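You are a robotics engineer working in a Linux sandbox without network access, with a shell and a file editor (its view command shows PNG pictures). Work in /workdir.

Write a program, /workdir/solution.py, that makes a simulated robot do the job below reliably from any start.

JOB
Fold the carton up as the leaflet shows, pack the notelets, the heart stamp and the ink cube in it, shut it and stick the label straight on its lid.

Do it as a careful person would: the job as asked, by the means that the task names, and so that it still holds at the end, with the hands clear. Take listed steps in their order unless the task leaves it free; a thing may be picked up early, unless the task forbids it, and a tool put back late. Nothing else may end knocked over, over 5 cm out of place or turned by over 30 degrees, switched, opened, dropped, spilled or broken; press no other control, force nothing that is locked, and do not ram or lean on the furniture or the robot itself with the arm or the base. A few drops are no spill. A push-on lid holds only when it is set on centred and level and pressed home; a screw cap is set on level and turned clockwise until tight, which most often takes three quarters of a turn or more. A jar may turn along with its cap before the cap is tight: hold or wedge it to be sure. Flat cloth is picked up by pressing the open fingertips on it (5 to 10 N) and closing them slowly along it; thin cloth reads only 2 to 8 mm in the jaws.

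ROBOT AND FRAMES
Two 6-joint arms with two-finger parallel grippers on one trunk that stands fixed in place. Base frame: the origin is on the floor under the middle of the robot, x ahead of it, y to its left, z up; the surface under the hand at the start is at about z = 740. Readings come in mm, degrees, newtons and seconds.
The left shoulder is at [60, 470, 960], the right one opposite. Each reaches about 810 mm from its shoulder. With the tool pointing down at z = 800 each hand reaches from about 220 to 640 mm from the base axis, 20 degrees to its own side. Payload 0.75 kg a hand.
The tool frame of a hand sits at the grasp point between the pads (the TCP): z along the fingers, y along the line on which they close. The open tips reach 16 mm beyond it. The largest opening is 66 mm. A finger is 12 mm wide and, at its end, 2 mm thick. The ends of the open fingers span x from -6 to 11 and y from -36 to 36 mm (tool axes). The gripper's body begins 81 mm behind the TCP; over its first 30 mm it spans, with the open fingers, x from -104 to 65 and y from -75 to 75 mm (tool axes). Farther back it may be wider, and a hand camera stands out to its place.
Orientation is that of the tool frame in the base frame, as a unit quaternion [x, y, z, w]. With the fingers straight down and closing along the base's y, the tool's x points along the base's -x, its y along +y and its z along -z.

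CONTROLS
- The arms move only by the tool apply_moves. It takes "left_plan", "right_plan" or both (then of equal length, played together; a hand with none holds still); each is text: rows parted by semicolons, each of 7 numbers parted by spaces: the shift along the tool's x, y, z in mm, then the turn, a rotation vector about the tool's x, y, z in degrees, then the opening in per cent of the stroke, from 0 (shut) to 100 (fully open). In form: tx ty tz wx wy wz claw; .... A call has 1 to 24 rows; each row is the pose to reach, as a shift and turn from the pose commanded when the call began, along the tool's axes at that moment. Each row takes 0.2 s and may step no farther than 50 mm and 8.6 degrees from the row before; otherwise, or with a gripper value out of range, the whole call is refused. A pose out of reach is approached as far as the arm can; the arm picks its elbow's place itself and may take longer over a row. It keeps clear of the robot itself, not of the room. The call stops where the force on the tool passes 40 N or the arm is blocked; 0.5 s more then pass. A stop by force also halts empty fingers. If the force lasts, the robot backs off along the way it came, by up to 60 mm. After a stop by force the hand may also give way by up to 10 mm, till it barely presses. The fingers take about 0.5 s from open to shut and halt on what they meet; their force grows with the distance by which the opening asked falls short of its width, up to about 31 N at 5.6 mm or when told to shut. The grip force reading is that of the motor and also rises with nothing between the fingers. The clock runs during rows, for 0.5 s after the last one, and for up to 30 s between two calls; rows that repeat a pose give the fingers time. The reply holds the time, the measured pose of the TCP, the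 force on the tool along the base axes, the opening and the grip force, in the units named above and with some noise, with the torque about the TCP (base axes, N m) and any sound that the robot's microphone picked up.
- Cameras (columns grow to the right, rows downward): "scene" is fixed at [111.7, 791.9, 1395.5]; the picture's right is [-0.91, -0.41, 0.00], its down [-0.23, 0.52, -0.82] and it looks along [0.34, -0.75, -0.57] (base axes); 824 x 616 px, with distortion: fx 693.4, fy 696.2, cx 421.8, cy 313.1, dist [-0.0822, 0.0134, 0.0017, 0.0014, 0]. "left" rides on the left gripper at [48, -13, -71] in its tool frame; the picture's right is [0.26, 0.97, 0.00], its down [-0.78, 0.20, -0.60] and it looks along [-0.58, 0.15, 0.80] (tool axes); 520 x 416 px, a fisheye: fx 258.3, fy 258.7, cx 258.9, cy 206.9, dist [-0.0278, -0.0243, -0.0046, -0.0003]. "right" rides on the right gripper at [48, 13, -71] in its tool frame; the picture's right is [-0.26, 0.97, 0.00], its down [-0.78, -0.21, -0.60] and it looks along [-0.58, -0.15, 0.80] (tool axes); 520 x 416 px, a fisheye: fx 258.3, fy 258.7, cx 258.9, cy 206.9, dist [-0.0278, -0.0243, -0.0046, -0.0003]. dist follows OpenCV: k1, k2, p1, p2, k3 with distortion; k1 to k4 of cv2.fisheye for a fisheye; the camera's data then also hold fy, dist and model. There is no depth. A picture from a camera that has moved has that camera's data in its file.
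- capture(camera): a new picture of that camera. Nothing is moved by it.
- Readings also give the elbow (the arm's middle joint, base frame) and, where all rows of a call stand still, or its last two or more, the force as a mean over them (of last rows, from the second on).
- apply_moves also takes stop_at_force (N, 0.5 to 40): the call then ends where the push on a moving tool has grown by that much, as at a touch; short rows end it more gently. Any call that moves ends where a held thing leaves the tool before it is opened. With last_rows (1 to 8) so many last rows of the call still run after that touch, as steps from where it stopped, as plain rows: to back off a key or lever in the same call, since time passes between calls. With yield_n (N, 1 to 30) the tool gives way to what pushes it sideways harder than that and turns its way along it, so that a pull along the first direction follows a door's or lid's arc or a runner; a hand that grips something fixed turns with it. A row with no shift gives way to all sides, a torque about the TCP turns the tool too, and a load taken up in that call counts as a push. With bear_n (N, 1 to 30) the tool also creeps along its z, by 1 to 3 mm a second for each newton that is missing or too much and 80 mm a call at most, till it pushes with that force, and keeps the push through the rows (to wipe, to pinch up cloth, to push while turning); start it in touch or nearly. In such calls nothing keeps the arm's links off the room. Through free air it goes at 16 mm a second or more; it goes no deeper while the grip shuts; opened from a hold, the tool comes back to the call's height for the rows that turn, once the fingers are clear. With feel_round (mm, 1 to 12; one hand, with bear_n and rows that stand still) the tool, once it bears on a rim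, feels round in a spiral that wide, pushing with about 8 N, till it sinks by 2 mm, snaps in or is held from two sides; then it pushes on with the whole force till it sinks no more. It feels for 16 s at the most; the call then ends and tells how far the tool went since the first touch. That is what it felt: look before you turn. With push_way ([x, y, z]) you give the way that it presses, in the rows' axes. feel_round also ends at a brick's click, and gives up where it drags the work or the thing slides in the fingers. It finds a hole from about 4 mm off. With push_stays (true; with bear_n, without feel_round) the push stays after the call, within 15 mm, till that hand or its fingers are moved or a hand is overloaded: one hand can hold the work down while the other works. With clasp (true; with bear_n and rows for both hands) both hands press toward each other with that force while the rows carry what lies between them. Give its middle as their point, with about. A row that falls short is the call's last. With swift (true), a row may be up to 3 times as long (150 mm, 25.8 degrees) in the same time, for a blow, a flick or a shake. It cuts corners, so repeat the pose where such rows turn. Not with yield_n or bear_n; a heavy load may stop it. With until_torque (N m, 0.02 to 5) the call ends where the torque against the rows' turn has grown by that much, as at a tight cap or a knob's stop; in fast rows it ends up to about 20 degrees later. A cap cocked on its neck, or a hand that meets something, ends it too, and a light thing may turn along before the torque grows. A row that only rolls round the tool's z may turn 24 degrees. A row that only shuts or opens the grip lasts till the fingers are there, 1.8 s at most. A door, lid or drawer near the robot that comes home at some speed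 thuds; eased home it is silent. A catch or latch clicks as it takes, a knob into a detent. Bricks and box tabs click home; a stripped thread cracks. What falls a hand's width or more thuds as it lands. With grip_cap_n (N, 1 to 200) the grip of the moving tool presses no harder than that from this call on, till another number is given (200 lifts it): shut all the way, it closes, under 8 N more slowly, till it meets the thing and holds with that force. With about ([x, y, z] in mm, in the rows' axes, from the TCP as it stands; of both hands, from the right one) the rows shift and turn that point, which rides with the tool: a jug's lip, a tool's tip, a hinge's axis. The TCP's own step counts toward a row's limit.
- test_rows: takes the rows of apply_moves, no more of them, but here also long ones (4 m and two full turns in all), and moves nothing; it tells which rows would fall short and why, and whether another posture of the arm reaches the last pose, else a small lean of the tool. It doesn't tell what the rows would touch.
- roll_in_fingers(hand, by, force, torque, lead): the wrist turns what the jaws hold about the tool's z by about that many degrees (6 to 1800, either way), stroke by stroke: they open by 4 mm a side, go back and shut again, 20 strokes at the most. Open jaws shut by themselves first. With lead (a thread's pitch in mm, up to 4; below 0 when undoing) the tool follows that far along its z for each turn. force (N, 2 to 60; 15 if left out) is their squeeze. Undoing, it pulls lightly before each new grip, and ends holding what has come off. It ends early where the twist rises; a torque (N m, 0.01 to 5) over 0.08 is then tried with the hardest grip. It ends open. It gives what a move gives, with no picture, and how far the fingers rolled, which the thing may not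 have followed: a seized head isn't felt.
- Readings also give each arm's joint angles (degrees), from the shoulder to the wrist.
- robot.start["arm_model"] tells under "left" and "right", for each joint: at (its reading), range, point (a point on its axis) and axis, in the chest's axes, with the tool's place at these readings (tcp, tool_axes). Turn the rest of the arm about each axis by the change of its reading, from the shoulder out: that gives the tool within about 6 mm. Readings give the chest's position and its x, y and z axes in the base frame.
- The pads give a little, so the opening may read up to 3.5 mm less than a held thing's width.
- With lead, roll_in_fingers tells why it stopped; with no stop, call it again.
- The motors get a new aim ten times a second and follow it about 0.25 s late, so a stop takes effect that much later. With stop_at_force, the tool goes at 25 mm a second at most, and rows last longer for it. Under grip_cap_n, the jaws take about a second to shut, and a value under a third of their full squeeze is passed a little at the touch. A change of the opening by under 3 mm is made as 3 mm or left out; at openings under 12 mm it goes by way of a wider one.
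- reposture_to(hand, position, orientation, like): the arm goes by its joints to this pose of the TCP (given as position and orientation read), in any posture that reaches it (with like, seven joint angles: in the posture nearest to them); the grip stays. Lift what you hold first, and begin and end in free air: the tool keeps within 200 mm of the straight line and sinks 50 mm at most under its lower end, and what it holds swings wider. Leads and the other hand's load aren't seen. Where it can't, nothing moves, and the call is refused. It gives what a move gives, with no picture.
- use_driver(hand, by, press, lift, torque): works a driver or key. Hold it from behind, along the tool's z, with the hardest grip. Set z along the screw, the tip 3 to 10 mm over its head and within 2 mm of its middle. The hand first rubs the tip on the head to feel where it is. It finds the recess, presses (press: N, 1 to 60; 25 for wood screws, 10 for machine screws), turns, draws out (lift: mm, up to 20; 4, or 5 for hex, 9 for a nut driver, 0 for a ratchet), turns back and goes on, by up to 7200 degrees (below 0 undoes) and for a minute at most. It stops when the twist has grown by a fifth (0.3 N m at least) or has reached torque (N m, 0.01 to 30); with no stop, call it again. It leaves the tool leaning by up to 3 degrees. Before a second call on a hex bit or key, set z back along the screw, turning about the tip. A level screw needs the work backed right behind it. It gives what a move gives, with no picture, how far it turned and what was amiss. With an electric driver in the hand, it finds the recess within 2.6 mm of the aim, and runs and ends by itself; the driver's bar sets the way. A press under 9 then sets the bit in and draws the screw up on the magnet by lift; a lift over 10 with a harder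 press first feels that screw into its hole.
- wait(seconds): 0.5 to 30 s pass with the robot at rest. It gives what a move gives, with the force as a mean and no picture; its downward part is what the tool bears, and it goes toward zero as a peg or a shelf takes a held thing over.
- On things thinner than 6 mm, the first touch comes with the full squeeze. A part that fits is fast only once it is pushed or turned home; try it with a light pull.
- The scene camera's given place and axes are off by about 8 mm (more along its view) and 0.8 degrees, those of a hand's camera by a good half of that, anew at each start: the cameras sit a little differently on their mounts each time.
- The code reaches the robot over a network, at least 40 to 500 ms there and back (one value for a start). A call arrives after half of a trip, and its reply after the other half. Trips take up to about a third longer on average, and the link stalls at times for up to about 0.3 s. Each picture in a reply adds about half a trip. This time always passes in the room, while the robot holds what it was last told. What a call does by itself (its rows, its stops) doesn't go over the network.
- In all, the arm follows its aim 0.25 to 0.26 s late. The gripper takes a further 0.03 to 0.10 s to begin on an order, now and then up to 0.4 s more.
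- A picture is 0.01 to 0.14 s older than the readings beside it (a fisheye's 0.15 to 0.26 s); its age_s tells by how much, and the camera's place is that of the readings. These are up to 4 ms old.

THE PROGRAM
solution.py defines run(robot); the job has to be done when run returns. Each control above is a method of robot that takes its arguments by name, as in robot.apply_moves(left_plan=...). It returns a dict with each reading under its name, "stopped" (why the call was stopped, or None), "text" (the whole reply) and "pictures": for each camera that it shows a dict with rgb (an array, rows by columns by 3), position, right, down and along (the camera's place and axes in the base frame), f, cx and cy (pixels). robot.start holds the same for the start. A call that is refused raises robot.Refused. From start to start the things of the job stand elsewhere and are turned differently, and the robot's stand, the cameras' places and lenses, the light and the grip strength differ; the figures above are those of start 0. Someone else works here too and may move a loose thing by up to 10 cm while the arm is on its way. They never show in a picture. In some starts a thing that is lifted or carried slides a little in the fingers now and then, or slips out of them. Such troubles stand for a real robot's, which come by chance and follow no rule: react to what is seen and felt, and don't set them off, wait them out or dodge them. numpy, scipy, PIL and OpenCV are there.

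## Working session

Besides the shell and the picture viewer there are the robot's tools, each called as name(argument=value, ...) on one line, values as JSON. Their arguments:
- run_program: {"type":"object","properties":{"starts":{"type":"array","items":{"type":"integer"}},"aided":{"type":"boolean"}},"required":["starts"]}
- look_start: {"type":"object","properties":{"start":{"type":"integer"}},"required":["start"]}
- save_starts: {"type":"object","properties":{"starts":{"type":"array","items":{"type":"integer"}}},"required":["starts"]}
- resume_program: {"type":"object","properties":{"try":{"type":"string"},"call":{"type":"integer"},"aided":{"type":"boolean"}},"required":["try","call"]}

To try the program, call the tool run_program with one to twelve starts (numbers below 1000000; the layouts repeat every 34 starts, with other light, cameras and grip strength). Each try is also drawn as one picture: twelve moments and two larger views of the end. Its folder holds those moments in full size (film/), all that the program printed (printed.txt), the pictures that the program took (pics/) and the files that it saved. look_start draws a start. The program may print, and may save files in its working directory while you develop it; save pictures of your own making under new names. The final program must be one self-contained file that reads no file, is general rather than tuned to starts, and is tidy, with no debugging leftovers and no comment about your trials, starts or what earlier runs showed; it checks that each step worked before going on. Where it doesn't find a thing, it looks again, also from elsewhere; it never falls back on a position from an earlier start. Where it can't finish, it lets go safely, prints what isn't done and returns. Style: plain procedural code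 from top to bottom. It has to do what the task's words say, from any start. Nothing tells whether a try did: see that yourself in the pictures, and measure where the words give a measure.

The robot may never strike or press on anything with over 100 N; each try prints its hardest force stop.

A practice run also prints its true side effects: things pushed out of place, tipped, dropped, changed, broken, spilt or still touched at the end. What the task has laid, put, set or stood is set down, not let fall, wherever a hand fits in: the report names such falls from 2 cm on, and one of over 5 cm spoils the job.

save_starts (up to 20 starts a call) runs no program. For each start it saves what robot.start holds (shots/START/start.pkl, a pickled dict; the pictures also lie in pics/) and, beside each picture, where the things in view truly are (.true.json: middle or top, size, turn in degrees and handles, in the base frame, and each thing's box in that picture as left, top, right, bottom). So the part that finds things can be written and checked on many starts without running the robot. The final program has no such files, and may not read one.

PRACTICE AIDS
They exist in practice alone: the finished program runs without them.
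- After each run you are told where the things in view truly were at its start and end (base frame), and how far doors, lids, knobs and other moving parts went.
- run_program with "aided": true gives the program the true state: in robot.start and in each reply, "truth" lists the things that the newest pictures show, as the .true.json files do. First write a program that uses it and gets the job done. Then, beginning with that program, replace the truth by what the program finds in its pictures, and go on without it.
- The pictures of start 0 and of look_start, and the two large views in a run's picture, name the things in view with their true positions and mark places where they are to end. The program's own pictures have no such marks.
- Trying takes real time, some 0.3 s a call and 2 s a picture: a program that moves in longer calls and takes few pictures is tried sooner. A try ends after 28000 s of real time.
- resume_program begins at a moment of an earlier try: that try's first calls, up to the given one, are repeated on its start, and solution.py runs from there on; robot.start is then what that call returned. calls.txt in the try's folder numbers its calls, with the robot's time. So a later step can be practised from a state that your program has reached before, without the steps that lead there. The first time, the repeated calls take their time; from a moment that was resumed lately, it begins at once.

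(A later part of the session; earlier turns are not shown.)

```bash
cd /workdir/f; cat g.py
```

```text
# ---------------------------------------------------------------- bending panels

def chain(name):
    """The hinges from the base out to a panel."""
    return [] if name == 'base' else chain(PANELS[name][0]) + [name]


def angles_of(name):
    return tuple(S['angles'][hinge] for hinge in chain(name))


def clamped(grip, mark, width=0):
    """The pose that clamps a panel. A grip is (hand, panel, u, v on the blank); a mark is the hinges' angles and the hand's slant."""
    h, name, u, v = grip
    s = SIDE[h]
    R, t = fold(dict(zip(chain(name), mark)))[name]
    tool = R @ axes(-rot('z', s * mark[-1]) @ np.r_[PANELS[name][2], 0], [0, 0, s])
    return at(*(R @ [s * u, v, 0] + t), tool, width / 0.66, TIP - [0, s * max(width, CARD) / 2, 0])


def bend_path(grip, marks):
    start = opened(clamped(grip, marks[0]), 36)
    return [back(start, 50), start] + sweep(clamped, grip, marks, 30)


def clamp(grip, mark, width, force):
    """Come in over a panel's free edge and shut the fingers on it."""
    h, pose = grip[0], opened(clamped(grip, mark), width)
    travel(h, back(pose, 50))
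    go(h, pose, step=18, rest=0)
    go(h, opened(pose, 0), rest=3, grip_cap_n=force)


def close_under(grip, mark):
    """Shut the fingers on a panel while the one under it stays where it is."""
    follow({grip[0]: [clamped(grip, mark, width) for width in (32, 24, 16, 8, 0)]}, rest=3, grip_cap_n=14)


def let_go(grip, mark, width, distance=50):
    h, pose = grip[0], opened(clamped(grip, mark), width)
    S['angles'].update(zip(chain(grip[1]), mark))
    go(h, pose, rest=2, grip_cap_n=200)
    go(h, back(pose, distance), rest=0)


def overbend(grip, marks, seconds, **options):
    """Swing a clamped panel through the marks, give the crease time at the farthest, and let it go at the last."""
    farthest = np.argmax([max(mark[:-1]) for mark in marks])
    follow({grip[0]: sweep(clamped, grip, marks[:farthest + 1], 7)}, rest=0, **options)
    wait(seconds)
    follow({grip[0]: sweep(clamped, grip, marks[farthest:], 8)})
    let_go(grip, marks[-1], 20)


def pinch_path(h, edge, v, roll):
    s = SIDE[h]
    return [finger_at(s * (edge + 5), v, 0, tilt(0, 0, -90), [s, 0, 0], 66), finger_at(s * (edge - 57), v, 0, tilt(-s * roll, 0, -90), [-s, 0, 0], 66)]


def pinch(h, edge, v, roll, lean):
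    """Catch a flat flap's edge with the outer fingertip and bend the flap up by rolling the hand about the inner one."""
    s, R = SIDE[h], tilt(SIDE[h] * lean, 0, -90)
    start, inward = finger_at(s * (edge + 5), v, 0, R, [s, 0, 0], 66), [-s, 0, 0]
    travel(h, back(start, 0, 70))
    go(h, back(start, 0, 7), step=30, rest=0)
    go(h, start, step=3.6, push={h: ([0, 0, -9], TIP)}, rest=0)
    press(h, [0, 0, -18], pad(R, inward, 24), (0.75, 1))
    send({h: [opened(S['command'][h], 42)] * 5}, grip_cap_n=11)
    width, S['joints'][h] = opening(h) + 1, read_joints(h)
    pivot, R = pad(R, inward, width), frame(S['place'])[1].T @ now(h)[1]
    spot, rolled = local(h, pivot), R
    if width > 50:
        path = [at(*spot, rot('y', -s * roll * t) @ R, 42 / 0.66, pad(R, inward, width - 3 * t * t)) for t in np.arange(1, 6) / 5]
        follow({h: path}, push={h: ([0, 0, -18], pivot)}, rest=0)
        rolled = rot('y', -s * roll) @ R
        if opening(h) > 46:
            wait(3)
    caught = opening(h) > 46
    ends = [(4, rolled, min(100, (opening(h) + 3) / 0.66)), (8, rolled, 100), (50, rolled, 100), (80, R, 100)]
    go(h, *[at(*(spot + [0, 0, z]), tool, grip, pivot) for z, tool, grip in ends], turn=7, rest=0, grip_cap_n=200)
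    return caught


def lift_edge(h, names, edge, v, roll):
    """Pinch a flat flap until its edge stands high enough for a finger to get under it."""
    caught = False
    for lean in (2.0, 2.6, 1.5, 3.2, 2.0):
        if sum(S['angles'][name] for name in names) > (6 if caught else 14):
            return
        caught = pinch(h, edge, v, roll, lean)
        S['angles'][names[-1]] += 16 * caught
        observe(h, None)
    raise Failed('the edge of the %s does not come up' % names[-1])


# ---------------------------------------------------------------- the front and back walls

WALLS = {'front': (93, -71, [(0, 55, -10), (60, 42, -35), (90, 10, -62), (124, -5, -62), (82, 0, -75)]),
         'back': (99, 71, [(0, 55, 20), (50, 45, 42), (85, 15, 60), (104, 0, 60), (62, 0, 56)])}


def wall_plan(h, wall):
    """The grip on a wall's ear, the marks that raise the wall by it, and the way of the finger that scoops the ear up."""
    u, v, marks = WALLS[wall]
    grip = (h, '%s %s ear' % (h, wall), u, v)
    end = clamped(grip, marks[0], 40)
    R = frame(S['place'])[1].T @ end[1]
    return grip, marks, [finger_at(SIDE[h] * u, v * 72 / 71, z, R, [0, 0, -1], 40) for u, z in ((125, 60), (122, 4.5), (106, 4))] + [end]


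def wall_paths(h, wall):
    grip, marks, scoop = wall_plan(h, wall)
    return [pinch_path(h, 114.5, grip[3] * 66 / 71, 32), scoop + sweep(clamped, grip, marks, 30) + [back(clamped(grip, marks[-1], 20), 50)]]


def raise_wall(wall):
    h = prepare(HANDS, lambda h: wall_paths(h, wall), on_flap)
    ear = '%s %s ear' % (h, wall)
    S['unsure'] = {wall: (0, 90), ear: (-10, 45)}
    for _ in range(3):
        observe(h)
        if S['angles'][wall] > 40:
            return
        lift_edge(h, [ear], 114.5, WALLS[wall][1] * 66 / 71, 32)
        grip, marks, scoop = wall_plan(h, wall)
        travel(h, scoop[0])
        go(h, scoop[1], step=25, rest=0)
        go(h, *scoop[2:], step=6, rest=0)
        close_under(grip, marks[0])
        follow({h: sweep(clamped, grip, marks[:3], 6)}, rest=0)
        overbend(grip, marks[2:], 5, grip_cap_n=200)
        S['angles'].update({wall: marks[-1][0] - 8, ear: 8})
    raise Failed('the %s wall does not stay up' % wall)


def back_plan(h, goal=157):
    marks = [angles_of('lid'), (90, 0), (125, -35), (goal, 90 - goal), (102, -34), (92, -35)]
    return (h, 'lid', 48, 142), [mark + (-48,) for mark in marks]


def set_back_wall():
    """Press the back wall far over by the lid, so that it springs back to upright."""
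    h = prepare(HANDS, lambda h: [bend_path(*back_plan(h))], on_flap)
    S['unsure'] = {'back': (30, 110), 'lid': (-50, 20), 'left back ear': (-45, 20), 'right back ear': (-45, 20)}
    for goal in (157, 161, 165):
        observe(h)
        if S['angles']['back'] > 82:
            return
        grip, marks = back_plan(h, goal)
        clamp(grip, marks[0], 46, 200)
        follow({h: sweep(clamped, grip, marks[:2], 6)}, rest=0)
        press(h, [0, 0, -6])
        top, force = local(h)[2], 12
        follow({h: sweep(clamped, grip, marks[1:3], 8)}, rest=0, push={h: ([0, 0, -7], TIP)})
        follow({h: sweep(clamped, grip, marks[2:4], 8)}, push={h: ([0, 0, -force], TIP)})
        for _ in range(3):
            angle = 180 - np.degrees(np.arcsin(np.clip(1 - (top - local(h)[2]) / 50, 0, 1)))
            force += np.clip(0.9 * (goal - angle), -5, 6)
            follow({h: [aim(h) + (0,)] * 4}, push={h: ([0, 0, -force], TIP)})
        follow({h: sweep(clamped, grip, marks[3:5], 9)})
        let_go(grip, marks[5], 46, 70)
        S['angles'].update({'back': 89, 'left back ear': -33, 'right back ear': -33})
    raise Failed('the back wall does not stay upright')


def on_front(h, mark):
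    """The shut fingertips on the outer face of the front wall, at the wall's angle."""
    R, t = fold({'front': mark[0]})['front']
    return at(*(R @ [SIDE[h] * 30, -84, -1.5] + t), tilt(SIDE[h] * 15, -14, own(h)), 0)


def set_front_wall():
    """Press the front wall far over with a fingertip, so that it springs back to upright."""
    h = prepare(HANDS, lambda h: [sweep(on_front, h, [[20], [153]], 30)], on_flap)
    S['unsure'] = {'front': (40, 110), 'left front ear': (-30, 20), 'right front ear': (-30, 20)}
    for goal in (153, 157, 161):
        observe(h)
        start, M = S['angles']['front'] - 24, frame(S['place'])[1]
        if S['angles']['front'] > 82:
            return
        travel(h, back(on_front(h, [start]), 0, 60))
        go(h, on_front(h, [start]), step=20, rest=0)
        follow({h: sweep(on_front, h, [[start], [125]], 9)}, push={h: (M @ [0, 1.5, 0], TIP)}, rest=0)
        way, force = M @ unit([0, 0.45, -1.9]), 9
        follow({h: sweep(on_front, h, [[125], [goal]], 7.5)}, push={h: (force * way, TIP)})
        for _ in range(2):
            _, v, z = local(h)
            force += np.clip(0.9 * (goal - 1 - np.degrees(np.arctan2(z - CARD / 2, -46 - v))), -5, 6)
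            follow({h: [aim(h) + (0,)] * 4}, push={h: (force * way, TIP)})
        follow({h: sweep(on_front, h, [[goal], [68]], 11)}, rest=0)
        go(h, back(aim(h), 0, 30), rest=0)
        S['angles'].update({'front': 89, 'left front ear': -15, 'right front ear': -15})
    raise Failed('the front wall does not stay upright')


# ---------------------------------------------------------------- the ears, the wings and the tuck flap

def flap_plan(h, name):
    """The grip on a flap and the marks that bend it far enough to stay folded."""
    *parents, angle = start = angles_of(name)
    if name == 'tuck':
        wall = parents[0]
        return (h, name, 28, 208), [mark + (-22,) for mark in (start, (wall, -35, max(angle, 55)), (wall, -75, 115), (wall, -48, 66))]
    if name.endswith('wing'):
        first = start + (np.interp(parents[1], [-40, 0], [45, 70]),)
        return (h, name, 97, 152), [first] + [(parents[0], 0, a, 73) for a in (max(angle, 30), 148, 90)]
    if 'back' in name:
        return (h, name, 101, 69), [start + (np.interp(angle, [-30, 45], [56, 73]),), (90, max(angle, 45), 73), (90, 150, 81), (90, 92, 78)]
    # The hand leans away from the lid while its motor swings past it.
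    first = start + (np.interp(angle, [20, 70], [-83, -95]),)
    return (h, name, 99, -69), [first, (90, max(angle, 75), -95), (90, 110, -95), (90, 150, -85), (90, 110, -95), (90, 92, -95)]


def fold_flap(name):
    hands, ear = HANDS if name == 'tuck' else name.split()[:1], name.endswith('ear')
    h = prepare(hands, lambda h: [bend_path(*flap_plan(h, name))], on_flap if ear else on_side)
    S['unsure'] = {name: (-45, 110)} if ear else {'lid': (-55, 15), name: (-15, 100)}
    for _ in range(3):
        observe(h)
        if S['angles'][name] > (48 if name == 'tuck' else 70):
            return
        grip, marks = flap_plan(h, name)
        clamp(grip, marks[0], 30 if ear else 38, 14)
        overbend(grip, marks, 4)
        S['angles'].update({name: 62, 'lid': -37} if name == 'tuck' else {name: 85})
    raise Failed('the %s does not stay folded' % name)


# ---------------------------------------------------------------- the side walls

def side_plan(h):
    """The grip on a side flap, the marks that raise it, and the way of the finger that curls its end up."""
    s, grip = SIDE[h], (h, h + ' inner', 156, 0)
    marks = [(8, 11, 48, 0), (45, 8, 22, 0), (93, 3, 4, 0), (41, 3, 6, 0)]
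    way = [(192, 60, 8), (192, 12, 8), (189, 2, 9), (177, 2, 9), (166, 20, 12), (151, 36, 16), (143, 39, 19)]
    return grip, marks, [finger_at(s * u, 0, z, tilt(s * lean, 0, -90), [s, 0, 0], 40) for u, z, lean in way] + [clamped(grip, marks[0], 40)]


def side_paths(h):
    grip, marks, curl = side_plan(h)
    return [pinch_path(h, 181, 6, 28), curl + sweep(clamped, grip, marks, 30) + [back(clamped(grip, marks[-1], 20), 50)]]


def raise_side(h):
    prepare([h], side_paths, on_base)
    S['unsure'] = {h + ' outer': (0, 70), h + ' inner': (0, 45)}
    for _ in range(3):
        observe(h, front_view)
        if S['angles'][h + ' outer'] > 28:
            return
        lift_edge(h, chain(h + ' inner'), 181, 6, 28)
        grip, marks, curl = side_plan(h)
        travel(h, curl[0])
        go(h, curl[1], step=25, rest=0)
        go(h, *curl[2:], step=6, rest=0)
        close_under(grip, marks[0])
        overbend(grip, marks, 3)
    raise Failed('the %s side does not stay up' % h)


def on_inner(h, mark, off=0):
    """The inner fingertip on the outer face of an inner wall. A mark is the side's two angles, the lean, the opening and how far out it touches."""
    s, (outer, inner, lean, width, out) = SIDE[h], mark
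    R, t = fold({h + ' outer': outer, h + ' top': inner / 2, h + ' inner': inner / 2})[h + ' inner']
    tool = tilt(s * lean, -8, -90)
    return at(*(R @ [s * (130.6 + out), 0, -off] + t), tool, width / 0.66, pad(tool, [-s, 0, 0], width + np.interp(outer + inner, [150, 190], [4, 0])))


def roll_marks(h):
    outer, top, inner = angles_of(h + ' inner')
    inner += top
    marks = [(88, 40, 25, 38, 26), (90, 90, 22, 39, 29), (90, 113, 18, 36, 33), (90, 145, 12, 27, 32), (90, 160, 6, 19, 30)]
    if inner < 35:
        return [(outer, inner, 32, 38, 26)] + marks
    return [(outer, inner, 26, 44, 28), (90, max(inner, 90), 20, 38, 31)] + [mark for mark in marks[2:] if mark[1] > inner + 10]


def roll_path(h):
    marks = roll_marks(h)
    start = on_inner(h, marks[0], 16)
    return [back(start, 15, 40), start] + sweep(on_inner, h, marks, 11)


def latch(h):
    """Squeeze a rolled side wall flat while easing it up, then press it down until its tabs click."""
    s, R, z = SIDE[h], tilt(0, -8, -90), 21
    go(h, at(s * 69.5, 0, z, R, 15 / 0.66), step=4)
    for width in (11.8, 8.6, 5.2):
        for _ in range(4):
            z += 2
            follow({h: [at(s * (76.6 - max(width, 6) / 2), 0, z - d, R, width / 0.66) for d in (2, 1, 0)]}, push={h: ([0, 0, 5], TIP)})
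            if opening(h) < max(width + 1.5, 6.2):
                break
    pose, S['joints'][h] = opened(now(h), 2.9), read_joints(h)
    follow({h: [pose]}, rest=3)
    for depth in (3, 6, 9, 12, 15):
        follow({h: [back(pose, 0, d - depth) for d in (1.5, 0)]}, push={h: ([0, 0, -14], TIP)})
        if S['clicked']:
            break
    press(h, [0, 0, 0])


def roll_side(h):
    prepare([h], lambda h: [roll_path(h)], on_base)
    S['unsure'] = {h + ' outer': (20, 95), h + ' inner': (-40, 100)}
    for _ in range(3):
        observe(h, front_view)
        outer, top, inner = angles_of(h + ' inner')
        if outer > 80 and top + inner > 150:
            S['angles'].update(dict.fromkeys(chain(h + ' inner'), 90))
            return
        path = roll_path(h)
        travel(h, path[0])
        go(h, path[1], step=15, rest=0)
        follow({h: path[2:]}, rest=0)
        S['clicked'] = False
        for _ in range(3):
            if not S['clicked']:
                latch(h)
        send({h: [opened(S['command'][h], 40)] * 3})
        go(h, back(now(h), 55), rest=0)
        S['angles'].update(zip(chain(h + ' inner'), (90, 90, 90) if S['clicked'] else (60, 50, 50)))
    raise Failed('the %s inner wall does not click home' % h)


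# ---------------------------------------------------------------- packing

SLOTS = {'left': (-26, 4), 'back': (26, 20.5), 'front': (26, -18.5)}
PADS = TIP - [0, 0, 7]


def view_thing(h, name):
    """Find a thing anew and look at it from close by."""
    if name not in S['things']:
        search(name)
    x, y, z = S['things'][name][0]
< truncated lines 339-388 >
... = take_pose(name, style)
    go(h, back(pose, 0, 25), pose, step=15)
    settle(h, 1.5, 2)
    go(h, opened(pose, 0), rest=4, grip_cap_n=20)
    if not -5 < opening(h) - SIZE[name][0] < 3:
        raise Failed('the %s is not well between the fingers' % name)
    S['load'][h] = name, style, pose
    del S['things'][name]
    go(h, back(pose, 0, 40)[:2], step=15, rest=0)


def still_held(h, name):
    if opening(h) < SIZE[name][0] - 8 or S['reply'][h + '_grip_force'] < 5:
        del S['load'][h]
        raise Failed('the %s has slipped out of the fingers' % name)


def pack(name, h='right'):
    release()
    visit(OTHER[h], parked(OTHER[h]))
    if h not in S['load']:
        take(h, name)
    still_held(h, name)
    style, size = S['load'][h][1], SIZE[name]
    for _ in range(3):
        travel(h, back(put_pose(name, style), 62)[:2])
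        still_held(h, name)
        if observe(OTHER[h]) < 8:
            break
    pose = put_pose(name, style)
    go(h, back(pose, 62)[:2])
    settle(h, 1, 3)
    pose = (pose[0] - slid(h, name, style),) + pose[1:]
    go(h, back(pose, 50)[:2], pose[:2], step=12)
    still_held(h, name)
    go(h, pose, rest=2, grip_cap_n=200)
    del S['load'][h]
    go(h, back(pose, 65), step=15, rest=0)
    middle = at(*slot_of(name), 0, np.eye(3), point=np.zeros(3))[0][:2]
    spot, likeness = find_top(look(h), name, TABLE + CARD + size[2], middle - 45, middle + 45)
    if likeness < 0.65 or np.linalg.norm(spot[:2] - middle) > 15:
        raise Failed('the %s does not lie in its place in the carton' % name)
    S['packed'].append(name)


def slid(h, name, style):
    """How far the thing in the fingers sits to the side of where it was gripped."""
    p, R = now(h)
    top = p + R @ PADS + [0, 0, SIZE[name][2] - 12]
    spot, likeness = find_top(look(h), name, top[2], top[:2] - 40, top[:2] + 40)
    shift = np.r_[spot[:2] - top[:2], 0]
    return shift - R[:, 1] * (shift @ R[:, 1]) if likeness > 0.65 and np.linalg.norm(shift) < 16 else np.zeros(3)


def pack_cubes():
    cubes = [name for name in ('heart stamp', 'ink cube') if name not in S['packed']]
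    shoulder = S['model']['right']['point'][1]
    return sorted(cubes, key=lambda name: -np.linalg.norm(S['things'][name][0] - shoulder))


# ---------------------------------------------------------------- shutting the lid

TUCKED = 118   # far enough for the tuck flap to pass the front wall, with spring left in it to hold the lid


def lid_way(angle):
    return np.array([np.sin(np.radians(angle)), -np.cos(np.radians(angle))])


def fork(h, mark):
    """The rear fingertip on the lid's outer face, near its end. A mark is the lid's angle, the lean and the opening."""
    lid, lean, width = mark
    v, z = np.array([46, 51.75]) - 89.5 * lid_way(lid) + 27 * lid_way(max(lid, lean)) + 0.8 * lid_way(max(lid, lean) + 90)
    return finger_at(SIDE[h] * 15, v, z, rot('x', lean) @ tilt(SIDE[h] * 12, 0, own(h)), [0, 1, 0], width)


def vee(h, mark):
    """One fingertip on the lid and one on the tuck flap, each at a fixed distance from their crease. A mark is the two angles."""
    lid, tuck = mark
    d = 27 * lid_way(lid) + 0.8 * lid_way(lid + 90) - 26 * lid_way(lid + tuck - 180) - 0.8 * lid_way(lid + tuck - 270)
    return fork(h, (lid, np.degrees(np.arctan2(d[1], d[0])), np.linalg.norm(d)))


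def width_for(h, tuck):
    """The opening that gives the tuck flap this angle, with the fingertips where they have come to lie on the card."""
    R = frame(S['place'])[1].T @ now(h)[1]
    rear, front = [local(h, pad(R, [0, way, 0], opening(h) - 1.6))[1:] - [46, 51.75] for way in (1, -1)]
    a, b = 89.5 - np.linalg.norm(rear), np.linalg.norm(front - 89.5 * unit(rear))
    return np.sqrt(a * a + b * b + 2 * a * b * np.cos(np.radians(tuck))) + 1.6


def shut_paths(h):
    """The way to the lid, on to the tuck flap, the fold that takes it under, the way down into the carton, and the last push."""
    lid = min(S['angles']['lid'], -14)
    p, R, grip = fork(h, (lid, 2, 66))
    start = (p + frame(S['place'])[1] @ [0, 9, 0], R, grip)
    return [[back(start, 0, 65), start],
            sweep(fork, h, [(lid, 2, 66), (-12, 0, 66), (17, -14, 66), (17, -41, 66)], 6.5) + [vee(h, (17, 56))] * 2 + [vee(h, (17, 70))],
            sweep(vee, h, [(17, 70), (17, 100)], 11), sweep(vee, h, [(17, TUCKED), (72, TUCKED)], 4.5),
            sweep(fork, h, [(72, 40, 30), (73, 20, 34), (74, 0, 44), (74, 0, 58)], 7), sweep(fork, h, [(74, 0, 58), (91, 0, 58)], 3.2)]


def shut_lid():
    """Fold the tuck flap under between the fingers, lead it in behind the front wall and press the lid down."""
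    if S['angles']['lid'] < 15:
        S['unsure'] = {'lid': (-55, 15)}
        h = prepare(HANDS, lambda h: [sum(shut_paths(h), [])[::2]], on_side)
        observe(h)
        behind, upright, under, down, out, home = shut_paths(h)
        S['unsure'], bear = {'lid': (-55, 92)}, {h: ([0, 0, -3], TIP)}
        travel(h, behind[0])
        go(h, behind[1], step=18, rest=0)
        follow({h: upright}, rest=0)
        follow({h: under}, push=bear)
        for _ in range(3):
            if opening(h) > width_for(h, TUCKED - 5):
                follow({h: [opened(vee(h, (17, TUCKED)), min(width_for(h, TUCKED), opening(h) - 3) - 0.5)]}, push=bear, rest=2)
        S['angles'].update(lid=17, tuck=TUCKED)
        release()
        follow({h: [pose[:2] + (S['grip'][h],) for pose in down]}, push=bear, rest=0)
        follow({h: out}, push=bear, rest=0)
        follow({h: home}, push={h: ([0, 0, -6], TIP)}, rest=2)
        wait(6)
        S['angles'].update(lid=90, tuck=90)
        press(h, [0, 0, 2])
        follow({h: [back(now(h), 0, z) + (S['grip'][h],) for z in (5, 12, 30, 60)]}, rest=0)
        observe(h)
    if S['angles']['lid'] < 77:
        raise Failed('the lid does not stay shut')
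    S['angles'].update(lid=90, tuck=90)


# ---------------------------------------------------------------- the label

LID_TOP, LABEL_SPOT, HANGS = 50.5, (22, 0), 57   # the label stands out of the fingers by HANGS
LABEL_STYLES = list(product((55, 62), (0, -12, 12, -24, 24, -32), (180, 0)))


def jaw(site, mark):
    """The lower fingertip at a mark (along the label, up, opening). A site is an origin, the label's axes and a style: slope, slant, camera side."""
    (origin, M, (slope, slant, side)), (along, up, width) = site, mark
    R = M @ rot('x', 90 - slope) @ rot('y', -slant) @ tilt(0, 0, side)
    return origin + M @ [0, along, up] - R @ pad(R, -M[:, 1], width), R, width / 0.66


def feeder_site(style):
    centre, M, _ = S['things']['label']
    return centre - 35 * M[:, 1], M, style


def lid_site(style, aside=0):
    origin, M = frame(S['place'])
    return origin + M @ [LABEL_SPOT[0] + aside, LABEL_SPOT[1] + 35, LID_TOP], M, style


def lay_pose(site, mark):
    """The label's far end at the site while the fingers sink; a mark is the slope of the label's chord and the length that stands out."""
    chord = mark[1] * (1 - np.radians(min(site[2][0] - mark[0], 42)) ** 2 / 10)
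    return jaw(site, (-chord * np.cos(np.radians(mark[0])), chord * np.sin(np.radians(mark[0])), 0))


def free_pose(site, hangs, up, width):
    """The upper finger presses the label's near end on, so that the lower one can open away from its glue."""
    along = 25 - 0.945 * hangs - width * np.sin(np.radians(98))
    return jaw(site[:2] + ((98,) + site[2][1:],), (along, up - width * np.cos(np.radians(98)), width))


def lay_path(style):
    site = lid_site(style)
    return [back(lay_pose(site, (style[0], HANGS)), 0, 40), lay_pose(site, (7, HANGS)), free_pose(site, HANGS, 0, 24), free_pose(site, HANGS, 30, 44)]


def peel_cost(h, style):
    path = [jaw(feeder_site(style), mark) for mark in [(-8, 35, 30), (-6, -7, 30), (10, 3, 0), (32, 80, 0)]]
    balls = np.vstack([hand_at(h, pose) for pose in path])
    gaps = np.min([box_gap(balls[:, :3], *thing) for key, thing in S['things'].items() if key not in ('label', 'feeder')], 0) - balls[:, 3]
    ease = min(joint_ease([(h, path)], S['place'][None])[0], gaps.min() - 4)
    return price(ease) + abs(style[1]) / 12 + (style[0] - 55) / 7


def peel_label(h):
    """Take the label by the end that hangs over the feeder's edge and peel it off."""
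    view_thing(h, 'label')
    costs = {style: peel_cost(h, style) for style in LABEL_STYLES}
    style = arrange(costs, lambda style: [(h, lay_path(style))], costs.get)
    travel(h, jaw(feeder_site(style), (-8, 35, 30)))
    if spot_again(h, 'label') > 12:
        raise Failed('the label has been moved')
    site = feeder_site(style)
    go(h, jaw(site, (-8, 20, 30)), jaw(site, (-6, -7, 30)), step=15)
    settle(h, 0.8, 3)
    go(h, jaw(site, (4.5, -7, 30)), jaw(site, (10, 3, 30)), step=4)
    follow({h: [jaw(site, (10, 3, width)) for width in (24, 18, 12, 6, 0)]}, rest=3, grip_cap_n=200)
    go(h, *[jaw(site, mark) for mark in [(15, 20, 0), (27, 42, 0), (35, 65, 0), (30, 90, 0)]], step=6)
    del S['things']['label']
    S['load'][h] = 'label', style, jaw(site, (10, 3, 0))


def label_in_hand(h, style):
    """Look at the held label with the other hand; returns the style that lays it straight, the fingers' place across it and its free length."""
    p, R = now(h)
    M = R @ (rot('y', -style[1]) @ tilt(0, 0, style[2])).T @ rot('x', -90)
    pic = look(OTHER[h])
    pic['pose'] = M.T @ (pic['pose'][0] - p - R @ TIP), M.T @ pic['pose'][1]
    spot, likeness = find_top(pic, 'label', 0, (-60, -40), (60, 85))
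    turn = (spot[3] + 180) % 360 - 180
    if likeness < 0.6 or abs(turn) > 30:
        return None
    aside, along, _ = -rot('z', -turn) @ spot[:3]
    return (style[0], style[1] + turn, style[2]), aside, 35 - along


def stick_label(h='left'):
    watcher = OTHER[h]
    if h not in S['load']:
        peel_label(h)
    style = S['load'][h][1]
    visit(watcher, at(200, 50, 110, tilt(22, 8, 10), 100))
    for _ in range(3):
        travel(h, lay_path(style)[0])
        if observe(watcher, None) < 8:
            break
    held = label_in_hand(h, style)
    if held is None and any(spot_thing(look(k), 'label') for k in HANDS):
        del S['load'][h]
        raise Failed('the label has stayed on the feeder')
    style, aside, hangs = held or (style, 0, HANGS)
    site = lid_site(style, aside)
    go(h, back(lay_pose(site, (style[0], hangs)), 0, 25), back(lay_pose(site, (style[0], hangs)), 0, 5), step=10)
    settle(h, 0.7, 3)
    del S['load'][h]
    follow({h: sweep(lay_pose, site, [(style[0] + 4, hangs), (7, hangs)], 3.5)})
    follow({h: [jaw(site, (-0.945 * hangs, 6.5, width)) for width in (5, 12, 18, 24)]})
    go(h, free_pose(site, hangs, 3, 24), rest=0, turn=5)
    pushing = {h: ([0, 0, -8], pad(aim(h)[1], site[1][:, 1], 24))}
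    follow({h: [free_pose(site, hangs, 0, width) for width in (24, 24, 24, 24, 28, 32, 36, 40, 44)]}, push=pushing, rest=2)
    go(h, free_pose(site, hangs, 8, 44), step=4, rest=0)
    go(h, free_pose(site, hangs, 40, 44), step=10, rest=0)


def on_label(v, up, width, side):
    return at(LABEL_SPOT[0], LABEL_SPOT[1] + v, LID_TOP - 1.6 + 0.04 * v + up, tilt(0, -8, side), width / 0.66)


def smooth_label():
    """Press the label on all over and check how it lies."""
    h, side = arrange(list(product(HANDS, (-90, 90))), lambda way: [(way[0], [on_label(v, 0, 38, way[1]) for v in (28, -28)])])
    observe(OTHER[h])
    travel(h, on_label(28, 30, 13, side))
    for width, v in product((13, 38), (28, 14, 0, -14, -28)):
        go(h, back(aim(h), 0, 7), on_label(v, 7, width, side), on_label(v, 1, width, side), step=15, rest=0)
        follow({h: [on_label(v, 0, width, side)] * 3}, push={h: ([0, 0, -6], TIP)}, rest=0)
    go(h, on_label(-28, 8, 38, side), on_label(-28, 70, 66, side), rest=0)
    observe(h, front_view)
    origin, M = frame(S['place'])
    spot, likeness = find_top(look(h), 'label', TABLE + LID_TOP, origin[:2] - 110, origin[:2] + 110)
    if likeness < 0.7:
        raise Failed('the label is not seen on the lid')
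    turn = (spot[3] - S['place'][2] + 180) % 360 - 180
    if abs(turn) > 5:
        print('The label sits %.0f degrees askew.' % abs(turn))


# ---------------------------------------------------------------- the job

def back_off():
    """Open the hands that carry nothing and draw both clear of the carton."""
    for h in HANDS:
        if h not in S['holds'] and now(h)[0][2] < TABLE + 210:
            press(h, [0, 0, 0])
            pose = now(h) + (S['grip'][h] if h in S['load'] else min(100, opening(h) / 0.66 + 30),)
            follow({h: [pose] * 3})
            for away in (back(pose, 35, 15), back(pose, 0, 40)):
                if posture(h, *away[:2]) is not None:
                    go(h, away, step=12, rest=0)
                    break
    release()


def insist(step, *arguments):
    """Do a step; after a mishap, back off, look again and begin it anew."""
    for attempt in range(5):
        try:
            if attempt:
                back_off()
                if step is not survey:
                    observe('right' if 'left' in S['load'] else 'left')
            step(*arguments)
            S['unsure'] = {}
            return
        except (Failed, S['robot'].Refused) as trouble:
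            print('Trouble:', trouble)
    raise Failed('five attempts have failed')


def withdraw():
    """Put back what a hand still carries and take both hands clear."""
    for h, (_, _, pose) in list(S['load'].items()):
        travel(h, back(pose, 0, 45)[:2])
        go(h, pose[:2], step=12)
        del S['load'][h]
        go(h, opened(pose, 66), back(opened(pose, 66), 0, 60), rest=2)
    back_off()
    for h in HANDS:
        visit(h, view_pose(h, ASIDE))


def pack_cube():
    pack(S['load']['right'][0] if S['load'] else pack_cubes()[0])


def run(robot):
    begin(robot)
    steps = [('finding the things', survey)]
    steps += [('raising the %s wall' % wall, raise_wall, wall) for wall in ('back', 'front')]
    steps += [('setting the back wall upright', set_back_wall), ('setting the front wall upright', set_front_wall)]
    steps += [('folding in the %s %s ear' % key, fold_flap, '%s %s ear' % key) for key in product(HANDS, ('front', 'back'))]
    steps += [('raising the %s side' % h, raise_side, h) for h in ('right', 'left')]
    steps += [('rolling in the %s side' % h, roll_side, h) for h in ('left', 'right')]
    steps += [('folding the ' + name, fold_flap, name) for name in ('right wing', 'left wing', 'tuck')]
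    steps += [('packing the notelets', pack, 'notelets'), ('packing the first cube', pack_cube), ('packing the second cube', pack_cube)]
    steps += [('shutting the lid', shut_lid), ('sticking the label on', stick_label), ('pressing the label down', smooth_label)]
    try:
        while steps:
            insist(*steps[0][1:])
            del steps[0]
    except Failed:
        print('Not done:', '; '.join(step[0] for step in steps))
    try:
        withdraw()
    except (Failed, robot.Refused) as trouble:
        print('The hands could not be taken clear:', trouble)
```

```bash
cd /workdir/f; ./lg 072_start65 735 775 | grep -v "visit, travel"
```

```text
 736 prepare, touch, travel r 70.3 -17.2 101.6 e-2.5 3.3 -3.3 w38.0 g0 f 6. 10. -4. li=-41 tu=63
 737 prepare, touch, travel r 72. -20.2 106.3 e-0.8 0.3 1.4 w38.0 g0 f 5. 8. -2. li=-41 tu=63
 739 l q0.84 339 28 -72 e-1.7 -0. -0. li -41/-41
 740 prepare, touch, go r72.3 -9.2 43.9 e-0.7 0.8 3.9 w38.0 g0 f-4. -6. 4. li=-41
 741 prepare, touch, go r71.4 -8.3 35.9 e-1.6 1.7 3.9 w38.0 g0 f-2. -4. 3. li=-41
 742 prepare, touch, go r72.2 -8.1 35.5 e-0.8 1.9 3.5 w5.7 g18 f-4. -5. 2. li=-41
 743 prepare, touch, press r72.6 -8.1 35.5 e 0.4 -0.1 -0. w5.7 g18 f2. 2. 1. li=-41
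 745 l q0.87 340 31 -73 e-1.3 -0.3 -0.8 li -41/-41
 746 shut_lid, travel r75.3 -8.2 35.4 e 0.5 -0.1 -0.1 w5.7 g18 f1. 1. 3. tu=63 li=-41
 747 shut_lid, go l-16.4 78.7 90.8 e-1.4 -3.7 -0.5 w65.7 g0 f 1. -1. 3. r75.3 -8.2 35.4 e 0.5 -0.1 -0.1 w5.7 g17 f1. 2. 4. li=-41 tu=63
 748 shut_lid l-15.6 10.6 123.9 e-0.6 -0.6 -1.7 w44.8 g0 f10. -9. -3. r75.3 -8.4 35.4 e 0.5 -0.2 -0.1 w5.7 g18 f1. 1. 3. tu=68 li=18
 749 shut_lid l-16.2 14.1 125.3 e-1.2 1.7 6.3 w35.7 g2 f 5. -3. 7. r75.6 -8.2 35.4 e 0.8 -0. -0.1 w5.7 g19 f1. 2. 4. tu=82 li=19
 width for 113: 28.5 now 35.7
 width for 118: 26.8 now 35.7
 750 shut_lid l-15.5 14.7 125.7 e-0.5 0. 10. w25.1 g2 f 3. -1. 11. r75.9 -8.1 35.3 e 1.1 0.1 -0.2 w5.7 g18 f-0. -0. 4. tu=96 li=19
 width for 113: 22.0 now 25.1
 width for 118: 20.7 now 25.1
 751 shut_lid l-15.5 14.9 126. e-0.5 0.2 10.3 w22.8 g12 f 1. 2. 10. r76.1 -8. 35.3 e 1.2 0.2 -0.2 w5.7 g18 f1. 0. 4. tu=98 li=19
 width for 113: 20.3 now 22.8
 width for 118: 19.1 now 22.8
 752 shut_lid l-15.3 16.8 126.3 e-0.3 2.1 10.7 w21.3 g14 f 3. -2. 10. r76.1 -8. 35.3 e 1.2 0.2 -0.2 w5.7 g18 f 1. -0. 4. tu=102 li=17
 753 shut_lid, release, press l-15.3 16.9 126.4 e-0.3 2.2 10.8 w20.9 g14 f 3. -1. 12. r76.1 -8. 35.4 e 0. -0. 0.1 w5.7 g18 f-1. -4. -4. tu=102 li=17
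 754 shut_lid, release l-16.9 21.3 126.1 e-1.9 6.6 10.5 w19.4 g3 f-2. 2. -0. r80.1 -6.2 35. e-31.4 21. -41.2 w36.9 g0 f1. 3. 0. tu=103 li=19
 NOTE 754 stopped stopped in row 3 (left hand): the held thing left the tool; the commanded pose is now the measured one
 755 shut_lid, release, restate l-16.9 21.1 126. e-1.9 6.4 10.4 w19.4 g3 f-0. 3. 6. r80.1 -6.5 34.8 e-31.4 20.7 -41.4 w36.5 g0 f 1. 2. -0. tu=103 li=19
 756 shut_lid, release, restate l-16.5 20.2 125.8 e-1.5 5.5 10.2 w19.4 g3 f-1. 3. 8. r80. -7.7 34.6 e-31.5 19.4 -41.6 w36.5 g0 f-1. -3. -2. tu=102 li=20
 757 shut_lid, release l-14.3 11.5 124.3 e 0.7 -3.1 8.7 w17.9 g0 f-2. 1. 1. r 86.4 -27.2 79.1 e-25.2 -0. 3. w36.9 g0 f1. 3. 0. tu=61 li=34
 NOTE 757 stopped stopped in row 5 (left hand): the held thing left the tool; the commanded pose is now the measured one
 758 shut_lid, release, restate l-14.4 11.6 123.6 e 0.6 -3.1 8. w17.9 g1 f-5. 4. 1. r 86.4 -27.3 79. e-25.1 -0.2 2.9 w36.9 g0 f 2. 2. -0. tu=64 li=34
 759 shut_lid, release, restate l-14.5 11.6 123.3 e 0.5 -3.1 7.7 w17.9 g0 f-5. 4. 3. r 90.7 -27.7 77.6 e-20.9 -0.6 1.5 w36.9 g0 f 4. 9. -4. tu=65 li=34
 760 shut_lid, release l-14.5 11.6 123.3 e 0.5 -3.1 7.7 w17.9 g0 f-4. 2. 2. r111.8 -26.9 78.7 e0.2 0.2 2.5 w36.9 g0 f 6. 9. -5. tu=65 li=34
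 762 shut_lid l-16.9 -25.9 59.3 e-1.9 -1.7 -3.4 w17.9 g0 f-1. 0. 4. tu=64 li=80 li=94
 763 shut_lid l-18.3 -41.6 65.8 e-3.3 1.3 -4. w57.8 g1 f 4. -6. -0. tu=64 li=78 li=94
 764 shut_lid l-18.3 -44.5 53.9 e-3.3 1. 2.5 w57.8 g0 f-2. 6. 19. tu=41 li=87 li=94
 765 shut_lid, wait l-17.7 -44.4 53.8 e-2.7 1.1 2.4 w57.8 g0 f-2. 5. 17. tu=38 li=88 li=94
 766 shut_lid, press l-17.5 -44.4 54.1 e0.2 0. 0.3 w57.8 g0 f 3. -5. -0. tu=40 li=87 li=94
 767 shut_lid l-18.4 -42.5 116.6 e-0.9 1.9 2.5 w57.8 g0 f 2. 0. -5. tu=51 li=55 li=94
 770 l q0.61 352 43 -63 e 0.1 -0.1 -0.1 li 56/nan lbe 81/89
Trouble: the lid does not stay shut
end call 770 t 1353
```

```bash
cd /workdir/f; sed -n 336,392p g.py; cat b.py
```

```text
    if name not in S['things']:
        search(name)
    x, y, z = S['things'][name][0]
    for lean in (0, 15, 30):
        pose = over(x - 25, y, z - TABLE + 85, tilt(0, -lean, -90))
        if is_free(h, pose):
            travel(h, pose)
            spot_again(h, name)
            return
    raise Failed('the %s is out of reach' % name)


def slot_of(name):
    """The notelets lie on the left; of the two cubes, the one that is farther off goes to the back."""
    if name == 'notelets':
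        return SLOTS['left']
    first = [other for other in S['packed'] if other not in (name, 'notelets')]
    return SLOTS['front' if first else 'back']


def put_pose(name, style):
    return at(*slot_of(name), CARD + 12, tilt(0, -style[0], style[1]), (SIZE[name][0] + 8) / 0.66, PADS)


def take_pose(name, style):
    """A style is the hand's lean and its camera's side in the carton, and how the thing is turned there."""
    centre, R, half = S['things'][name]
    R = R @ rot('z', style[2]) @ tilt(0, -style[0], style[1])
    return centre + [0, 0, 12 - half[2]] - R @ PADS, R, 100


def grasp_cost(h, name, style):
    take, put = take_pose(name, style), put_pose(name, style)
    balls, inside = hand_at(h, take), hand_at(h, put)
    others = np.min([box_gap(balls[:, :3], *thing) for key, thing in S['things'].items() if key not in (name, 'board')], 0)
    walls = carton_points()
    walls = cKDTree(walls[walls[:, 2] > TABLE + 3])
    q, spare = postures(h, np.array([take[0], back(take, 0, 50)[0]]), np.array([take[1]] * 2))
    ease = min(spare.min() - 1.5, q[:, 4].min() - 8, (np.minimum(others, walls.query(balls[:, :3])[0]) - balls[:, 3]).min() - 2,
               (walls.query(inside[:, :3])[0] - inside[:, 3]).min())
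    return price(ease) + style[0] / 20 + abs(q[0] - postures(h, *put[:2])[0]).max() / 100


def take(h, name):
    view_thing(h, name)
    turns = (0, 180) if name == 'notelets' else (0, 90, 180, 270)
    costs = {style: grasp_cost(h, name, style) for style in product(range(0, 36, 5), (-90, 90), turns)}
    style = arrange(costs, lambda style: [(h, [back(put_pose(name, style), 62), put_pose(name, style)])], costs.get)
    travel(h, back(take_pose(name, style), 0, 45))
    if spot_again(h, name) > 12:
        raise Failed('the %s has been moved' % name)
    style = min([style[:2] + (turn,) for turn in turns], key=lambda style: np.linalg.norm(take_pose(name, style)[1] - aim(h)[1]))
    pose = take_pose(name, style)
    go(h, back(pose, 0, 25), pose, step=15)
    settle(h, 1.5, 2)
    go(h, opened(pose, 0), rest=4, grip_cap_n=20)
    if not -5 < opening(h) - SIZE[name][0] < 3:


# ---------------------------------------------------------------- the carton's panels

def mirrored(half):
    return half + [(-u, v) for u, v in half[::-1] if u]


# name: (parent, a point of its crease, the way from the crease to its free end, outline), all on the flat blank
PANELS = {
    'base': (None, (0, 0), (1, 0), mirrored([(75.7, -46), (75.7, 46)])),
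    'front': ('base', (0, -46), (0, -1), mirrored([(0, -86), (6, -88), (10.5, -92), (12, -95.5), (73.4, -95.5), (73.4, -46)])),
    'back': ('base', (0, 46), (0, 1), mirrored([(73.4, 46), (73.4, 96)])),
    'lid': ('back', (0, 96), (0, 1), mirrored([(67.5, 96), (67.5, 185.5)])),
    'tuck': ('lid', (0, 185.5), (0, 1), mirrored([(63, 185.5), (63, 208), (60, 219), (53, 226), (43, 229)])),
}
for hand, s in SIDE.items():
    for part, parent, u, corners in [
            ('front ear', 'front', 73.4, [(73.4, -93.5), (92, -93.5), (114.5, -79), (114.5, -53), (111, -49), (73.4, -49)]),
            ('back ear', 'back', 73.4, [(73.4, 49), (111, 49), (114.5, 53), (114.5, 79), (92, 93.5), (73.4, 93.5)]),
            ('outer', 'base', 75.7, [(75.7, -46.5), (125.7, -46.5), (125.7, 46.5), (75.7, 46.5)]),
            ('top', hand + ' outer', 125.7, [(125.7, -44), (130.6, -43.3), (130.6, 43.3), (125.7, 44)]),
            ('inner', hand + ' top', 130.6, [(130.6, -43.3), (179, -41), (179, 41), (130.6, 43.3)]),
            ('wing', 'lid', 67.5, [(67.5, 98), (76, 99), (90, 107), (100, 118), (107, 130), (109.5, 140), (109.5, 164), (67.5, 180)])]:
        PANELS[hand + ' ' + part] = (parent, (s * u, 0), (s, 0), [(s * a, b) for a, b in corners[::s]])


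def fold(angles):
    """For each panel, the turn and shift that take it from the flat blank to its place in the carton's frame."""
    poses = {None: (np.eye(3), np.zeros(3))}
    for name, (parent, point, way, _) in PANELS.items():
        R, t = poses[parent]
        r = rot([way[1], -way[0], 0], angles.get(name, 0.0))
        c = np.array([point[0], point[1], CARD / 2])
        poses[name] = (R @ r, t + R @ (c - r @ c))
    return poses


def spread(corners, step=5.0):
    corners = np.array(corners, 'float32')
    low, high = corners.min(0), corners.max(0)
    grid = np.stack(np.meshgrid(*[np.linspace(a, b, int((b - a) / step) + 2) for a, b in zip(low, high)]), -1).reshape(-1, 2)
    inside = [cv2.pointPolygonTest(corners, tuple(p), True) > -0.3 for p in grid.tolist()]
    return np.c_[grid[inside], np.full(sum(inside), CARD / 2)]


SKIN = {name: spread(panel[3]) for name, panel in PANELS.items()}


@lru_cache(None)
def hand_balls(h, width):
    """Balls (x, y, z, radius) in the tool's axes that fill the hand."""
    balls = []
    for side in (-1, 1):
        for s in (2, 7, 13, 20, 28, 37, 47, 58, 70, 84):
            r, wide = 1.2 + 0.15 * s, s if s < 80 else 45
            for x in np.linspace(-2.5 - 0.22 * wide + r, 8 + 0.3 * wide - r, 3):
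                balls.append((x, side * (width / 2 + r), 16.5 - s, r))
        balls += [(x, side * y, -97, 16) for x in (-14, 14) for y in (12, 36, 60)]
    balls += [(0, 0, z, 32) for z in (-112, -140, -170, -200)]
    balls += [(54, 14 * SIDE[h], -78, 11), (-50, 0, -127, 18), (-82, 0, -122, 28)]
    return np.array(balls)


# ---------------------------------------------------------------- moving through free air

def box(centre, yaw, size, slope=0):
    return np.array(centre, float), rot('z', yaw) @ rot('x', slope), np.array(size) / 2


def box_gap(points, centre, R, half):
    beyond = abs((points - centre) @ R) - half
    return np.linalg.norm(np.maximum(beyond, 0), axis=-1) + np.minimum(beyond.max(-1), 0)


def clearance(points):
    """How far points are from the nearest of the things round the carton; below zero inside one."""
    return np.min([box_gap(points, *thing) for thing in S['things'].values()], 0)


def hand_at(h, pose):
    balls = hand_balls(h, round(pose[2] * 0.66))
    return np.c_[balls[:, :3] @ pose[1].T + pose[0], balls[:, 3]]


def body(h, q, grip):
    """Balls that fill the hand, what it carries and the forearm, in the base frame."""
    p, R, _, joints = forward(h, q + S['offset'][h], True)
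    arm = [np.r_[joints[4] + (joints[2] - joints[4]) * k, 36] for k in np.linspace(0, 1, 8)]
    load = [np.r_[p + R @ [0, 0, 30 if S['load'][h][0] == 'label' else 6], 34]] if h in S['load'] else []
    return np.vstack([hand_at(h, (p, R, grip))] + arm + load)


def carton_points():
    origin, M = frame(S['place'])
    return np.vstack([SKIN[name] @ R.T + t for name, (R, t) in fold(S['angles']).items() if name]) @ M.T + origin


def room(h, q, grip, tree):
    """How far the hand in this posture is from the nearest thing; the tree holds the carton's points."""
    balls, others = body(h, q, grip), body(OTHER[h], S['joints'][OTHER[h]], S['grip'][OTHER[h]])
    centres, radii = balls[:, :3], balls[:, 3]
    gaps = [tree.query(centres)[0], clearance(centres), centres[:, 2] - TABLE, (cdist(centres, others[:, :3]) - others[:, 3]).min(1)]
    return (np.min(gaps, 0) - radii).min()


def posture(h, p, R):
    q, spare = postures(h, p, R)
    return q if spare > 1.5 else None


def is_free(h, pose, least=15):
    q = posture(h, *pose[:2])
    return q is not None and room(h, q, pose[2], cKDTree(carton_points())) > least


def swing(h, stops):
    """Joint angles, one set to a row, through the given ones."""
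    rows = []
    for a, b in zip(stops, stops[1:]):
        (p0, R0), (p1, R1) = forward(h, a), forward(h, b)
        n = int(max(abs(b - a).max() / 7.5, np.linalg.norm(p1 - p0) / 42, np.linalg.norm(to_vec(R0.T @ R1)) / 7.5)) + 1
        rows += [a + (b - a) * t for t in np.arange(1, n + 1) / n]
    return rows


def travel(h, pose):
    """Take a hand to a pose by the shortest of several ways that keeps clear of things."""
    start, goal = S['joints'][h], posture(h, *pose[:2])
    if goal is None:
        raise Failed('the %s hand does not reach %s' % (h, np.round(pose[0])))
    grip = pose[2] if len(pose) > 2 else S['grip'][h]
    tree = cKDTree(carton_points())
    vias = []
    for q in (start, goal):
        p, R = forward(h, q + S['offset'][h])
        shifts = [[0, 0, 45], [0, 0, 100], [0, 0, 160], -50 * R[:, 2], [-25, -SIDE[h] * 70, 60], [-50, -SIDE[h] * 110, 130]]
        vias.append([[]] + [[v] for v in (posture(h, p + shift, R) for shift in shifts) if v is not None and v[4] > min(25, q[4] - 3)])
    ways = sorted((swing(h, [start] + a + b + [goal]) for a in vias[0] for b in vias[1]), key=len)
    first, last = room(h, start, S['grip'][h], tree), room(h, goal, grip, tree)
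    best = (-np.inf, None)
    for way in ways:
        spare = np.inf
        for i, q in enumerate(way):
            wanted = min(18, first + 3 * i, last + 3 * (len(way) - 1 - i))
            spare = min(spare, room(h, q, grip if i > 1 else S['grip'][h], tree) - wanted)
            if spare <= best[0]:
                break
        else:
            best = (spare, way)
        if best[0] > -2:
            break
    if best[0] < -4 or last < 4: print('   TRAVEL', h, 'spare %.0f first %.0f last %.0f' % (best[0], first, last))
    follow({h: [forward(h, q + S['offset'][h]) + (grip if i else S['grip'][h],) for i, q in enumerate(best[1] + [goal])]}, rest=0)
    (p, R), (p0, R0) = aim(h), now(h)
    if h in S['adrift'] or np.linalg.norm(p + R @ TIP - p0 - R0 @ TIP) > 25:
        restate(h)


# ---------------------------------------------------------------- poses at the carton

def frame(place):
    """Origin and axes of the carton (u to the right, v to the lid, z up) from x, y and yaw."""
    return np.array([place[0], place[1], TABLE]), rot('z', place[2])


def tilt(du, dv, az):
    """Tool axes in the carton's frame: the hand leans du degrees toward +u and dv toward +v; its camera is on the side az."""
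    z = unit([-np.tan(np.radians(du)), -np.tan(np.radians(dv)), -1])
    return axes(z, np.cross(z, [np.cos(np.radians(az)), np.sin(np.radians(az)), 0]))


def own(h):
    """The direction of a hand's own side in the carton's frame, in degrees."""
    return 90 - 90 * SIDE[h]


def at(u, v, z, R, grip=None, point=TIP):
    """The pose that puts a point of the tool at (u, v, z) of the carton's frame, with the axes R of that frame."""
    origin, M = frame(S['place'])
    return (origin + M @ [u, v, z] - M @ R @ point, M @ R) + (() if grip is None else (grip,))


def over(x, y, z, R):
    """The pose with the open fingertips z above a spot of the table, with axes R as for a carton that lies straight."""
    R = rot('z', -90) @ R
    return np.array([x, y, TABLE + z]) - R @ TIP, R, 100


def pad(R, way, width):
    """The tip of the finger that lies toward this way, in the tool's axes."""
    return TIP + [0, np.sign(R[:, 1] @ way) * width / 2, 0]


def finger_at(u, v, z, R, way, width):
    return at(u, v, z, R, width / 0.66, pad(R, way, width))


def back(pose, distance, up=0):
    """A pose drawn back along its fingers, and raised."""
    return (pose[0] - distance * pose[1][:, 2] + [0, 0, up],) + pose[1:]


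def opened(pose, width):
    return pose[:2] + (width / 0.66,)


def local(h, point=TIP):
    """Where a point of the tool is in the carton's frame."""
    (origin, M), (p, R) = frame(S['place']), now(h)
    return M.T @ (p + R @ point - origin)


def sweep(pose, who, marks, step):
    """The poses pose(who, mark) for marks in small steps on from the first of the given ones."""
    marks, path = np.array(marks, float), []
    for a, b in zip(marks, marks[1:]):
        n = int(np.linalg.norm(b - a) / step) + 1
        path += [pose(who, a + (b - a) * t) for t in np.arange(1, n + 1) / n]
    return path
```

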